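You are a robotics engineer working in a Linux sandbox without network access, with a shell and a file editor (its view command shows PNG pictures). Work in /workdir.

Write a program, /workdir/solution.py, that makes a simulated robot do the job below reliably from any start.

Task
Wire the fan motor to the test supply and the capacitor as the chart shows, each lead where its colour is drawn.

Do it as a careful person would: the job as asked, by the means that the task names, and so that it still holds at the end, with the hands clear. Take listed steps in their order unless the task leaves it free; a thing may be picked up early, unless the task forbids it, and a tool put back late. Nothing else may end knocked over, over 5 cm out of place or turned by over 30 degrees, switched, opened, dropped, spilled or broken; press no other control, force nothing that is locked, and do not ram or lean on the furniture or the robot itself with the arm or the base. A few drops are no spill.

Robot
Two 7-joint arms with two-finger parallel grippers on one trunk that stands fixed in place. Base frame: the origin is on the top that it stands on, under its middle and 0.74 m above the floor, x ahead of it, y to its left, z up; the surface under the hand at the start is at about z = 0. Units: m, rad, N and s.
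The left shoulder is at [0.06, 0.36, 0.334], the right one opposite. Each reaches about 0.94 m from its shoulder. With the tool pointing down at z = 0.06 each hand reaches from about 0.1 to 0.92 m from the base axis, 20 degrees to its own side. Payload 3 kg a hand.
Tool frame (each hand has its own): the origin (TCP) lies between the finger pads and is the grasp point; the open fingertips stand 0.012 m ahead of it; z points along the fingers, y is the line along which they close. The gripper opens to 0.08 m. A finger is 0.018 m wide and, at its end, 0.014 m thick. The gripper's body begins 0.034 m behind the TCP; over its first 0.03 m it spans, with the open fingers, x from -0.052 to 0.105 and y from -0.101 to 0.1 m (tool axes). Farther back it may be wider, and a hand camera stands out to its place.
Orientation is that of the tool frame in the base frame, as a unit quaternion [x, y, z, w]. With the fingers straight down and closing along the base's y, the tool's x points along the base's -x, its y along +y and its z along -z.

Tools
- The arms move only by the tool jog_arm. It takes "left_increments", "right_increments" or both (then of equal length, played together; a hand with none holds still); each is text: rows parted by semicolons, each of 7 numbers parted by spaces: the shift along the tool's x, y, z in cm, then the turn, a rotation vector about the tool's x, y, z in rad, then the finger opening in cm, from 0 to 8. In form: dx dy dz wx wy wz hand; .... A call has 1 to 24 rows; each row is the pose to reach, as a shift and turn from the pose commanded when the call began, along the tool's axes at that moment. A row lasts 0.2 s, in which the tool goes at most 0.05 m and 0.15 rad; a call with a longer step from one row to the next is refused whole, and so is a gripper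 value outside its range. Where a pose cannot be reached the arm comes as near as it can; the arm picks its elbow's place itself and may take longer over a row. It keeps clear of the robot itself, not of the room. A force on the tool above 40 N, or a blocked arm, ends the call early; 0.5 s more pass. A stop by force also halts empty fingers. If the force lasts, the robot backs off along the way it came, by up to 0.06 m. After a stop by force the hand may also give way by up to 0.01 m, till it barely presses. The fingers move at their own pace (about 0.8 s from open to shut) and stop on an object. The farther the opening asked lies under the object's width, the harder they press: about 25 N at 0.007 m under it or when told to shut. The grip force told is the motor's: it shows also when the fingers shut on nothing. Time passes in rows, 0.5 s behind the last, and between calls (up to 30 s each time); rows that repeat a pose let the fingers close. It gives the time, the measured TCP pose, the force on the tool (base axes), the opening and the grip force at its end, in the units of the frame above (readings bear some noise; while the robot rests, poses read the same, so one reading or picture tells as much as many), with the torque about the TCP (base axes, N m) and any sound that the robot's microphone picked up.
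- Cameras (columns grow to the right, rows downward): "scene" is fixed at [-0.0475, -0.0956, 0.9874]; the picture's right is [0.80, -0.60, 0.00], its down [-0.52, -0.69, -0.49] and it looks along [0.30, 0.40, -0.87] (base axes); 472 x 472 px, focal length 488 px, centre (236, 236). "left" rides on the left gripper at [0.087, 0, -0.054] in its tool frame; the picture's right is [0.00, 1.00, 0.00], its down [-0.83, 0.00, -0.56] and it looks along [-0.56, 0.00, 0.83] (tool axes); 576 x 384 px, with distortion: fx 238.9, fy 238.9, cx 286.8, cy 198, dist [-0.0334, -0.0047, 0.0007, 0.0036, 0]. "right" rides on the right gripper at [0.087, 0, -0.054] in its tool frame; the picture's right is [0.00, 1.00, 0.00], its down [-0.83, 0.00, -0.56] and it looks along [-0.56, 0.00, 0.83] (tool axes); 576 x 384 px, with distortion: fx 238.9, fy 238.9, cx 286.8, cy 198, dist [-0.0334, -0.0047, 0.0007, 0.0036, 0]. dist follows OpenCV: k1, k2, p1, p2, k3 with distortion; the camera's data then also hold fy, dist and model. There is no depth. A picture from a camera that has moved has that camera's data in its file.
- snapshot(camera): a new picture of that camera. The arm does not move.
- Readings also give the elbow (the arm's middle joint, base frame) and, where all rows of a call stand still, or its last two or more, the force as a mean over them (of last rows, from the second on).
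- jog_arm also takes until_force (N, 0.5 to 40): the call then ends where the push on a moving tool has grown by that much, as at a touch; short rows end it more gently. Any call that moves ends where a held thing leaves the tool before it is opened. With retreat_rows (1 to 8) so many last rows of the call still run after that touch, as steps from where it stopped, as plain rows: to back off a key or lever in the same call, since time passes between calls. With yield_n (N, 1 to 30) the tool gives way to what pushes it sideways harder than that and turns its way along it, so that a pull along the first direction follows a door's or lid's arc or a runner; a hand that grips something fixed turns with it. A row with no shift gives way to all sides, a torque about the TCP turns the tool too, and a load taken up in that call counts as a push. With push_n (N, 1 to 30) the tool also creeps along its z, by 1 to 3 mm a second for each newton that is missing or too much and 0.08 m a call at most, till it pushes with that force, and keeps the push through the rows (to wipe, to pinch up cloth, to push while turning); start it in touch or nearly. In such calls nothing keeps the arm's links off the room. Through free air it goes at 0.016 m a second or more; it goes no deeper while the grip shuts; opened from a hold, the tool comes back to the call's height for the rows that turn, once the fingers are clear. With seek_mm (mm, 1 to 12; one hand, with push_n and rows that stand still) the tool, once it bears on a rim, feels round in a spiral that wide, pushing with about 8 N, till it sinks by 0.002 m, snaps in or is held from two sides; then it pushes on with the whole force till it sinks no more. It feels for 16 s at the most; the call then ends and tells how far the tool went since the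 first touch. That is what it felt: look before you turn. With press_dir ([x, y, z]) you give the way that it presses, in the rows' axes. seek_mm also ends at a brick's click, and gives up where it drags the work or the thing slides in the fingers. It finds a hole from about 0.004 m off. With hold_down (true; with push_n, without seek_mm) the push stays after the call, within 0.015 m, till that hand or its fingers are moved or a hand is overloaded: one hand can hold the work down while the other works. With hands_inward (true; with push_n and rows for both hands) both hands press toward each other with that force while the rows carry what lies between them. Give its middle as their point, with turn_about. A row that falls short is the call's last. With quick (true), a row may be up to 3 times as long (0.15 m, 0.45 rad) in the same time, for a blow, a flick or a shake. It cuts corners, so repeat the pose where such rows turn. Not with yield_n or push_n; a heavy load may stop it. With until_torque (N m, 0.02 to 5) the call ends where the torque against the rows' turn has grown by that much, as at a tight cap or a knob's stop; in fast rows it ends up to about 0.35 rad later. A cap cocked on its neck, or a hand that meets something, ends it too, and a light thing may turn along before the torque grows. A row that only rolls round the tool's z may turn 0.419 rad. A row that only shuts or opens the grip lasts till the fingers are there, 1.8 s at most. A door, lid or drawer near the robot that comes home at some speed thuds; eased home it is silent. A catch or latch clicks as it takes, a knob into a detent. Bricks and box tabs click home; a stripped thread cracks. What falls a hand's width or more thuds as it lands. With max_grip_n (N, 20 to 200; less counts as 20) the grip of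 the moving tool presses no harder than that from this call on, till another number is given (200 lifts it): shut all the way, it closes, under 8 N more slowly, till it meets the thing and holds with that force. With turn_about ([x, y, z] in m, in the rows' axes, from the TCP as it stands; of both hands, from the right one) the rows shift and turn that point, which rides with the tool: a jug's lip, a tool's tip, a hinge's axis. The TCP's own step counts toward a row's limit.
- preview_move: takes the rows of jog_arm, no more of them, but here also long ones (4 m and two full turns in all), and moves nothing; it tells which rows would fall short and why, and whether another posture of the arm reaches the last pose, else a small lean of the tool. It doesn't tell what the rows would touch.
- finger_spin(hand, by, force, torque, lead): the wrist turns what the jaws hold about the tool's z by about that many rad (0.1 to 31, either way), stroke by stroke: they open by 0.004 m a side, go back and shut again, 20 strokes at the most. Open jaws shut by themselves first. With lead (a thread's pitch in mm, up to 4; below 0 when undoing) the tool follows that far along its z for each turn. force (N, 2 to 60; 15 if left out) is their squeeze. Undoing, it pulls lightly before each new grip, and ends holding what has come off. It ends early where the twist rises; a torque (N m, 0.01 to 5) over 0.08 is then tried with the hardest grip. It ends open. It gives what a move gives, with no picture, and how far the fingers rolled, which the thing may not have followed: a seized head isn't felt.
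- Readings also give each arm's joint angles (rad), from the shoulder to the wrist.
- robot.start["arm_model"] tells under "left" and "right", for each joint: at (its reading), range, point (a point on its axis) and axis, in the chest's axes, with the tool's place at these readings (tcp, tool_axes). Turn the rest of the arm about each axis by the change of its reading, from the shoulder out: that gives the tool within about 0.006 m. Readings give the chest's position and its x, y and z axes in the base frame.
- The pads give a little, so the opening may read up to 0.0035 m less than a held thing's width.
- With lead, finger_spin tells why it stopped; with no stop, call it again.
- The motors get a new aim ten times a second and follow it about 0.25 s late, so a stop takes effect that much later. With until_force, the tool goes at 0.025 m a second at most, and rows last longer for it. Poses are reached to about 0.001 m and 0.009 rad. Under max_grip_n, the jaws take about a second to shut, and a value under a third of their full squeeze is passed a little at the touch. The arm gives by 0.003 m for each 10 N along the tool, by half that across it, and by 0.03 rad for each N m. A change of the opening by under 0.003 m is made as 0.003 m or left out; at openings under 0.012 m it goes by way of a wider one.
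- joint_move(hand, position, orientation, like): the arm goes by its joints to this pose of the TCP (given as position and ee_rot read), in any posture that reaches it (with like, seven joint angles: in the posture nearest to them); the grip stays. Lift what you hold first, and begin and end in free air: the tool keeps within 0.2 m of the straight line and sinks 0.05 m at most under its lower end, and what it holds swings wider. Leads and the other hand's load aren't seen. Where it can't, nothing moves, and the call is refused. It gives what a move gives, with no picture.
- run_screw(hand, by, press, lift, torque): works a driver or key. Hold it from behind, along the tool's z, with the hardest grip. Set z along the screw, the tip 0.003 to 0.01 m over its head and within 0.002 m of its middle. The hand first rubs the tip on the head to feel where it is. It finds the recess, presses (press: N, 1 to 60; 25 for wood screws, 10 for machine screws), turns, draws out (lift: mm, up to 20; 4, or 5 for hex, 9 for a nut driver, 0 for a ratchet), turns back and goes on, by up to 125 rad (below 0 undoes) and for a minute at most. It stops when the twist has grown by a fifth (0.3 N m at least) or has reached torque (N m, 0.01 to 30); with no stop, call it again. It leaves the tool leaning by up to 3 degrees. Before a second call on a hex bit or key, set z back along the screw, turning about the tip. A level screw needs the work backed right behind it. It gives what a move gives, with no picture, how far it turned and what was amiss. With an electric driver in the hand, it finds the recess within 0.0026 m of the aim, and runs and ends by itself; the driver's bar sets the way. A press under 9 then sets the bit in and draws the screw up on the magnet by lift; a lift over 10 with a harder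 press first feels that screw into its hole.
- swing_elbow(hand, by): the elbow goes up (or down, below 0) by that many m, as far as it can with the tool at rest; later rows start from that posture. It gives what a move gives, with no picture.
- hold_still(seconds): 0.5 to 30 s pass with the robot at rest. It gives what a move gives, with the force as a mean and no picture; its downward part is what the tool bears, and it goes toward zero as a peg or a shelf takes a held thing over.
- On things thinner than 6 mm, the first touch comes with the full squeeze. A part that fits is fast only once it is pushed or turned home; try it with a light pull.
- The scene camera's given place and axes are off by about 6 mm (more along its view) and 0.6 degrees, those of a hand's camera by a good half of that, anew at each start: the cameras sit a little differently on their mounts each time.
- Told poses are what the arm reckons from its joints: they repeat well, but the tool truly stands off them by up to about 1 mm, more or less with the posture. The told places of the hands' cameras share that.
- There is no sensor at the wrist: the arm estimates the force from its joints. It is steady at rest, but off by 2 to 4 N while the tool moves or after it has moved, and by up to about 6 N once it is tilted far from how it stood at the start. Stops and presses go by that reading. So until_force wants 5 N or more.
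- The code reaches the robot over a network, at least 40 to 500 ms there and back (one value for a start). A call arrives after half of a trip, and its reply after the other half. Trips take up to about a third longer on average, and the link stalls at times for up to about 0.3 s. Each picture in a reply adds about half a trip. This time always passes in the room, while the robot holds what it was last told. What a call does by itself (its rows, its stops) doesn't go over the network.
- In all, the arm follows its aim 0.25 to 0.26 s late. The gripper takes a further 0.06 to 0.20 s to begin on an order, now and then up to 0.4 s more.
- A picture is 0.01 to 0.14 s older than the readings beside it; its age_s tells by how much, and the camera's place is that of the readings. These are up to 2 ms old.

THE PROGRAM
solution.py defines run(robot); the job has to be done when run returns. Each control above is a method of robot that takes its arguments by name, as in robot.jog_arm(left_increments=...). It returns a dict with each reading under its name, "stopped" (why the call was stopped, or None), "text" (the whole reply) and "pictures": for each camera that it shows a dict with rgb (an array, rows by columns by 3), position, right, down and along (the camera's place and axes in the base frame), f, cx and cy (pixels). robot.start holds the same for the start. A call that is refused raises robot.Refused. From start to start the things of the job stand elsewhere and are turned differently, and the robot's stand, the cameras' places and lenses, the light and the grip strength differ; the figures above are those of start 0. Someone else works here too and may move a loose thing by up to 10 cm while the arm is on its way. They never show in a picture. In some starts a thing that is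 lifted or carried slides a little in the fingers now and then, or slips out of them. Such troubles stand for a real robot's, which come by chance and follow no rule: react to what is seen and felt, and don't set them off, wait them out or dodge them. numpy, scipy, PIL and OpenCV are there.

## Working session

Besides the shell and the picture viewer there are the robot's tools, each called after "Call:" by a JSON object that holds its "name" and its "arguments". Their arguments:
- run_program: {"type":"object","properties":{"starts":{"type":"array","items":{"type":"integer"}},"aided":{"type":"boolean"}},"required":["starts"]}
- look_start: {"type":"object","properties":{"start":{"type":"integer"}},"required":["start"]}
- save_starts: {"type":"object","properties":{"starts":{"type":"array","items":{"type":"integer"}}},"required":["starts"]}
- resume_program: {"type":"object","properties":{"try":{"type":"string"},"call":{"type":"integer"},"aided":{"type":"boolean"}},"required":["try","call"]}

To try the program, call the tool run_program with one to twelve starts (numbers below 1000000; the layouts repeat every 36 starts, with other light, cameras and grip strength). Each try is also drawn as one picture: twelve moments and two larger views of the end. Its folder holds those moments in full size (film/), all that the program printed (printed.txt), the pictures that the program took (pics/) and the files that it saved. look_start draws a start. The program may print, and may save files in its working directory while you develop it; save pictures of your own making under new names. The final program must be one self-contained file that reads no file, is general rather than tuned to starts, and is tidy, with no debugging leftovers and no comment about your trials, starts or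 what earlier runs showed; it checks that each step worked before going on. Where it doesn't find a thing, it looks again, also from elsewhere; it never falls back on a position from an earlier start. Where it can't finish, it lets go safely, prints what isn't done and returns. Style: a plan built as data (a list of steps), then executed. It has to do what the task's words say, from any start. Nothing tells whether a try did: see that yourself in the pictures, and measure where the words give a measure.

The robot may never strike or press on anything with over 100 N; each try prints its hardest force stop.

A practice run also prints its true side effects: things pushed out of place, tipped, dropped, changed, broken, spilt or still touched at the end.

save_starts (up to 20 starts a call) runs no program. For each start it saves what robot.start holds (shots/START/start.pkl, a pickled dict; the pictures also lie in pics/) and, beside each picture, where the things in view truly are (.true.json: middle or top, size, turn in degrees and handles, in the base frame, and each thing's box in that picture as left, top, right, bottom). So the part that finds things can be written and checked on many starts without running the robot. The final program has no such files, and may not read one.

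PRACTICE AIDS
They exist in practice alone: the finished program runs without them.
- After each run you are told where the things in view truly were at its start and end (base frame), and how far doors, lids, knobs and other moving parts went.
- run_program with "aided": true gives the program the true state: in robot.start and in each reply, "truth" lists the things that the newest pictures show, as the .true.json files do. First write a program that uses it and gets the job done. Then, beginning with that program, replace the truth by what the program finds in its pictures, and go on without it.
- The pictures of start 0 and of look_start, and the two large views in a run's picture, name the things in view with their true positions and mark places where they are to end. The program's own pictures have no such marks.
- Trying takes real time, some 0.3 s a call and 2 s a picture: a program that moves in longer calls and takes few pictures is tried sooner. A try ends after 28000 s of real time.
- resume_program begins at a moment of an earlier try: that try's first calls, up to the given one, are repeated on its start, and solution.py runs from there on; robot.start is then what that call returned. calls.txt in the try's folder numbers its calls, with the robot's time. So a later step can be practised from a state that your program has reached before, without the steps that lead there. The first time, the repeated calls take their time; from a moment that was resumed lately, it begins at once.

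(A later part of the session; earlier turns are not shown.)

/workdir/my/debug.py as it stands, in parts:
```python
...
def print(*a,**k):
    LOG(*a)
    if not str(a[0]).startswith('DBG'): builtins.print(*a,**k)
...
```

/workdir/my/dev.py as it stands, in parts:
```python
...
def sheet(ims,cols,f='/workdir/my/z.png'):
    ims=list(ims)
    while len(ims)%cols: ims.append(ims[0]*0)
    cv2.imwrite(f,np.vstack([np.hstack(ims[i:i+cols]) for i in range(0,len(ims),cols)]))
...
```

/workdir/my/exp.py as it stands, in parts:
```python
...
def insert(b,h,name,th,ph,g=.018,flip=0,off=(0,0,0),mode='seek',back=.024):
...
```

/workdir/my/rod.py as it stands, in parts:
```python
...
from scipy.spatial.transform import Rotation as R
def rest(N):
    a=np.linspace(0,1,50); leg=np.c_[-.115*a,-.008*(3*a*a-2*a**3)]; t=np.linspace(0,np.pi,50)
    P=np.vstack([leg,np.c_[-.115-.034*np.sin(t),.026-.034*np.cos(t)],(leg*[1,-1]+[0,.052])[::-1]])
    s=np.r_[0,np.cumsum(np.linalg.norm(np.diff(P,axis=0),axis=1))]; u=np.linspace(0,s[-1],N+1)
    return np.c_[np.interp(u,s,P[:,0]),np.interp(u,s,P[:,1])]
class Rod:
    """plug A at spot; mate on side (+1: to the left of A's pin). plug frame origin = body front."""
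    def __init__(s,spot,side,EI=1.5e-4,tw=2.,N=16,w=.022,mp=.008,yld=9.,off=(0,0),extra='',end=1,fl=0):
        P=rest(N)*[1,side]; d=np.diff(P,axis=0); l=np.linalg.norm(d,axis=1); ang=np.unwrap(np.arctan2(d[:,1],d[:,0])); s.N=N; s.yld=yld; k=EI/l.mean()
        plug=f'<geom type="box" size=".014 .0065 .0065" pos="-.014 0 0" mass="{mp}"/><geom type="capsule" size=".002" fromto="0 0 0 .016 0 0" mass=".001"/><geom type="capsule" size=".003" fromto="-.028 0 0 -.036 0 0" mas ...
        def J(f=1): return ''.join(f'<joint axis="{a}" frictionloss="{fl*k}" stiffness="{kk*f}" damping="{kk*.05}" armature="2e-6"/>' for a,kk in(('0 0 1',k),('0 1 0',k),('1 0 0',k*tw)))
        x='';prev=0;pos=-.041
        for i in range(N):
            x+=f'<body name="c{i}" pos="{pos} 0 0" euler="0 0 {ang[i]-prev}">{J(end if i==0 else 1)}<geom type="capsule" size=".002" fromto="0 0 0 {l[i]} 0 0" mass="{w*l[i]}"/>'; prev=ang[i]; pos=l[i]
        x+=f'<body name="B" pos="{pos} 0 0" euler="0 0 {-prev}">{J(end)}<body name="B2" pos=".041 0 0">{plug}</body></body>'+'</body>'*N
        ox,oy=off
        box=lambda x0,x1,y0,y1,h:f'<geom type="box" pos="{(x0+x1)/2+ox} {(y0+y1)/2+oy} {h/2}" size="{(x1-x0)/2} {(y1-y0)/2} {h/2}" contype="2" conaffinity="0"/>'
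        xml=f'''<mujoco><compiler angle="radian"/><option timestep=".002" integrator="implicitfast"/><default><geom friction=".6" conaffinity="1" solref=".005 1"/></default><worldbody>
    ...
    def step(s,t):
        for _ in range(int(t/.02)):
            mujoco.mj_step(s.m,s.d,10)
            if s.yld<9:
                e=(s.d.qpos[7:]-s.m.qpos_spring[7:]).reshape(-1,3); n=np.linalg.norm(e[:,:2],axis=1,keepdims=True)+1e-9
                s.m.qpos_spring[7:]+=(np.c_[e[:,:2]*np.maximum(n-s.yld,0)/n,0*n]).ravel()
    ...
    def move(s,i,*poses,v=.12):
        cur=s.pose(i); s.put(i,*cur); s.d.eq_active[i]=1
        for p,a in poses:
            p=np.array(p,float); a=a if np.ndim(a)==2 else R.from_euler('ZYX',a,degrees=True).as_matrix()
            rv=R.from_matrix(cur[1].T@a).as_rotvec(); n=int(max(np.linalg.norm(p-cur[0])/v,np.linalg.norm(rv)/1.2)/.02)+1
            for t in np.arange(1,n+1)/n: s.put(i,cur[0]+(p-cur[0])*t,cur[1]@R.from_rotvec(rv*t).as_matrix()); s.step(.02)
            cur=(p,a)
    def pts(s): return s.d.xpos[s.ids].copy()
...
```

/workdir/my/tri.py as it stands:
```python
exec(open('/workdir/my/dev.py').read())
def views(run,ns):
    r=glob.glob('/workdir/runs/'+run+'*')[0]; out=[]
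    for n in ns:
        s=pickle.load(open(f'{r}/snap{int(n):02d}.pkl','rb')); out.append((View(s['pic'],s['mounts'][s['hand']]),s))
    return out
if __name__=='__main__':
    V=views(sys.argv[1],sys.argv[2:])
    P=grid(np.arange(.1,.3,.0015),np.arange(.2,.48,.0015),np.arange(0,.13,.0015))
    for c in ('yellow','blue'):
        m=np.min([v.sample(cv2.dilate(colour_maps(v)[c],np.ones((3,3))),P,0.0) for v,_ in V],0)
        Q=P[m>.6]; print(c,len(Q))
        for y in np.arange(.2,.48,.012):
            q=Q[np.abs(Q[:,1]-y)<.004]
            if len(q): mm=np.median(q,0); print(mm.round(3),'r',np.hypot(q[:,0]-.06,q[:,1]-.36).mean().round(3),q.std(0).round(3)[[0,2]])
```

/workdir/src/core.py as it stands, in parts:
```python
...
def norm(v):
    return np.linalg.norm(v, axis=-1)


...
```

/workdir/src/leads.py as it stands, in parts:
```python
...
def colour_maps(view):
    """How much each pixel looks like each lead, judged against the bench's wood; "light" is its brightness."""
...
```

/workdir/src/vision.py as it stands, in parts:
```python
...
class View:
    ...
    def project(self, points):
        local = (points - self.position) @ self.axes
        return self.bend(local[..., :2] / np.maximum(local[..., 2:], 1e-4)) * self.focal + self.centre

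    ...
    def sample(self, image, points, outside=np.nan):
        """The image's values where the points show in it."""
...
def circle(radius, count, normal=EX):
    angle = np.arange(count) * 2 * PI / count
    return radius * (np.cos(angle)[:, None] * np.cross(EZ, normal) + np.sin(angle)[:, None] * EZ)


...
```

View /workdir/my/z.png

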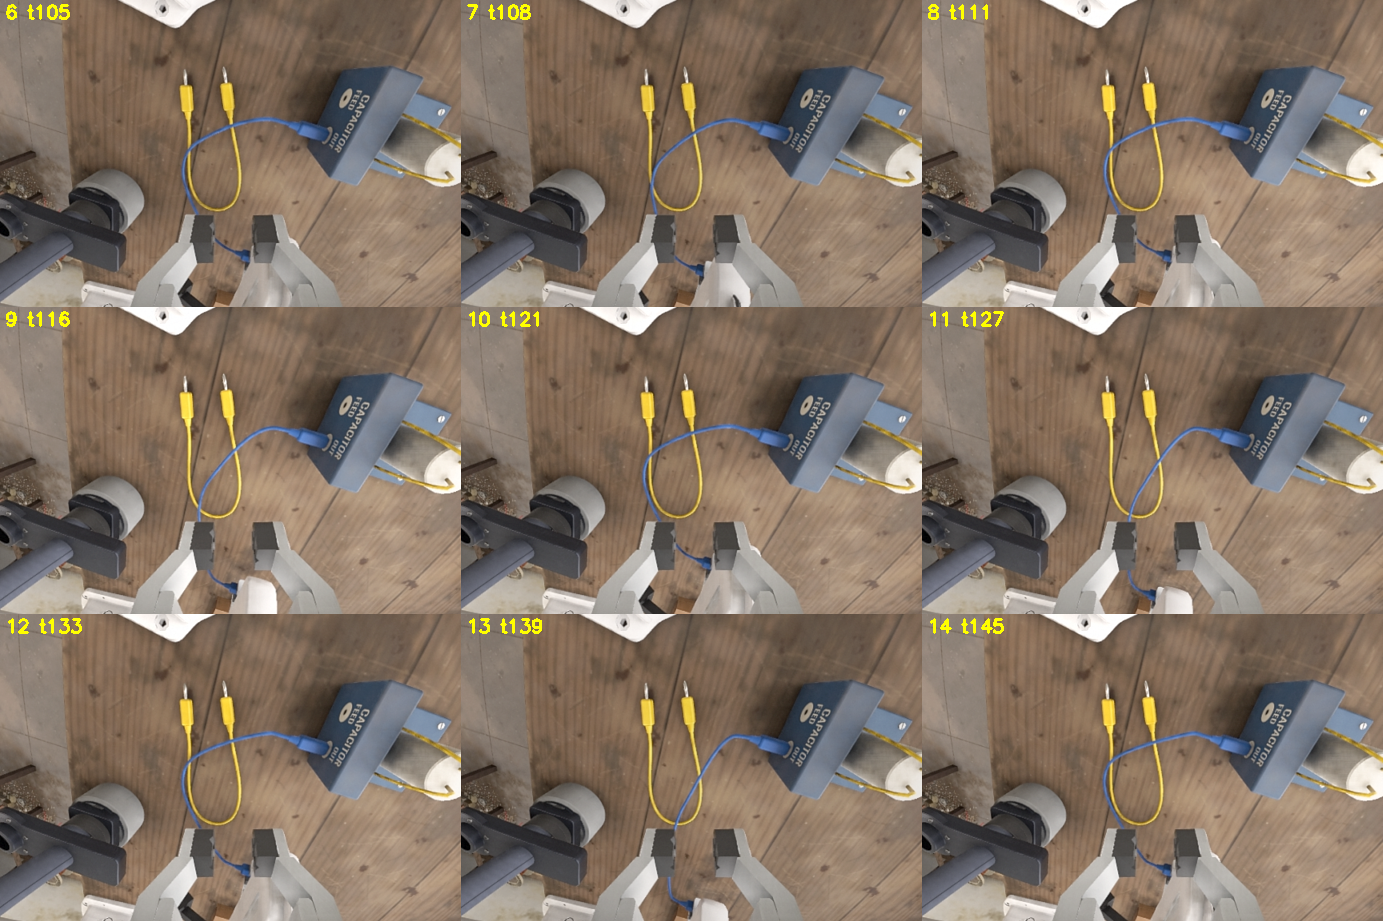

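```bash
cd /workdir; sed -i 's/def __init__(s,spot,side,EI/def __init__(s,spot,side,L=.34,EI/; s/P=rest(N)\*\[1,side\]/P=rest(N,L)*[1,side]/; s/^def rest(N):/def rest(N,L):\n    D=(L-.1075)\/2/; s/np.c_\[-.115\*a/np.c_[-D*a/; s/np.c_\[-.115-.034/np.c_[-D-.034/' my/rod.py
cat > my/r6.py <<'E'
import sys,itertools; sys.path.insert(0,'/workdir/my'); from rod import *
exec(open('/workdir/my/tri.py').read().split("if __name__")[0])
def dmap(v,c): return ndimage.distance_transform_edt(colour_maps(v)[c]<.6).astype(np.float32)
def cost(v,D,P,cap=6):
    P=np.vstack([P[:-1]+(P[1:]-P[:-1])*t for t in (.25,.75)]); d=v.sample(D,P)*norm(P-v.position)/v.focal[0]*1000; return np.nanmean(np.minimum(d,cap))
VA=[v for v,_ in views('027_start5',range(5,15))]; DA=[dmap(v,'blue') for v in VA]
VA,DA=VA[1:],DA[1:]
VB=[v for v,_ in views('023_start5',[1,2,3])]; DB={c:[dmap(v,c) for v in VB] for c in('yellow','blue','red')}
def planar(**k):
    r=Rod((.25,.15,0),-1,**k); r.move(0,((.2,.205,.042),(0,0,0)),((.26,.205,.042),(0,0,ROLL)))
    r.move(1,((.259,0,.07),(0,0,0)),((.259,0,.042),(0,0,0))); out=[]
    for sp in (.205,.24,.205,.27,.205,.29,.205,.3,.205): r.move(1,((.259,.205-sp,.042),(0,0,0))); r.step(.4); out.append(r.pts())
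    return out
ROLL=0
def helix(y0,y1,r0,r1,**k):
    s=np.sign(y1-y0); r=Rod((.15,y0-.05*s,0),-int(s),**k)
    r.move(0,((.2,y0,.042),(0,0,0)),((.26,y0,.042),(0,0,r0)))
    r.move(1,((.24,y0-.08*s,.09),(0,0,0)),((.24,y0+.08*s,.09),(0,0,0)),((.26,y1,.08),(0,0,r1)),((.235,y1,.042),(0,0,r1)),((.26,y1,.042),(0,0,r1))); r.step(1); return r.pts()
def total(k,show=False):
    Ps=planar(**k); a=np.mean([cost(v,D,P) for v,D,P in zip(VA,DA,Ps)])+500*abs(Ps[0].mean(0)[2]-.022)*0
    H={'yellow':helix(.245,.47,0,-30,**k),'blue':helix(.205,.43,10,0,**k),'red':helix(.665,.51,30,0,**k)}
    b=[np.mean([cost(v,D,H[c],15) for v,D in zip(VB,DB[c])]) for c in H]
    if show:
        def dr(v,PP):
            im=(255*(v.rgb/255)**.8).astype(np.uint8)[:,:,::-1].copy()
            for P in PP:
                for p in v.project(P): cv2.circle(im,tuple(int(round(x)) for x in p),2,(0,255,0),-1)
            return im
        sheet([dr(VA[i],[Ps[i]]) for i in (0,7,8)]+[dr(v,H.values()) for v in VB],3); print(a,b,Ps[0].mean(0),Ps[-1].mean(0),[np.hypot(*(h[:,:2]-[.06,.36]).T).min() for h in H.values()])
    return a+np.mean(b)/2
if __name__=='__main__':
    rng=np.random.default_rng(0)
    for N in (16,20):
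        mk=lambda x:dict(L=x[0]*.01+.34,EI=2e-4*np.exp(x[1]*.6),tw=1.5*np.exp(x[2]*.5),end=5*np.exp(x[3]),yld=.4*np.exp(x[4]*.4),N=N)
        m,sd=np.zeros(5),np.ones(5)
        for it in range(6):
            X=m+sd*rng.normal(size=(20,5)); f=np.array([total(mk(x)) for x in X]); E=X[np.argsort(f)[:5]]; m,sd=E.mean(0),.3*sd+.7*E.std(0)+.05
        print(N,total(mk(m)),mk(m),sd,flush=True)
    total(mk(m),True)
E
time OMP_NUM_THREADS=1 timeout 570 python my/r6.py 2>&1 | tail -8
```

```text
16 3.75794962673122 {'L': np.float64(0.34079488536339875), 'EI': np.float64(0.00013452729092313737), 'tw': np.float64(1.694360808492953), 'end': np.float64(8.731522068208344), 'yld': np.float64(0.5749530279757388), 'N': 16} [0.3178 0.2598 0.2686 0.248  0.4239]
20 3.7386380146515856 {'L': np.float64(0.3388940875023342), 'EI': np.float64(0.0001455346308118177), 'tw': np.float64(1.5016247268835534), 'end': np.float64(10.717057224863709), 'yld': np.float64(0.4950948010720282), 'N': 20} [0.3    0.2446 0.2864 0.245  0.2103]
1.85955855361871 [np.float64(3.8875463522917415), np.float64(3.1517027100248707), np.float64(4.235227703880641)] [0.1539 0.1029 0.0224] [0.1543 0.1028 0.0222] [np.float64(0.10199721821288034), np.float64(0.10198825081695191), np.float64(0.20610073821778618)]
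real	8m58.622s
user	8m38.252s
sys	0m0.609s
```

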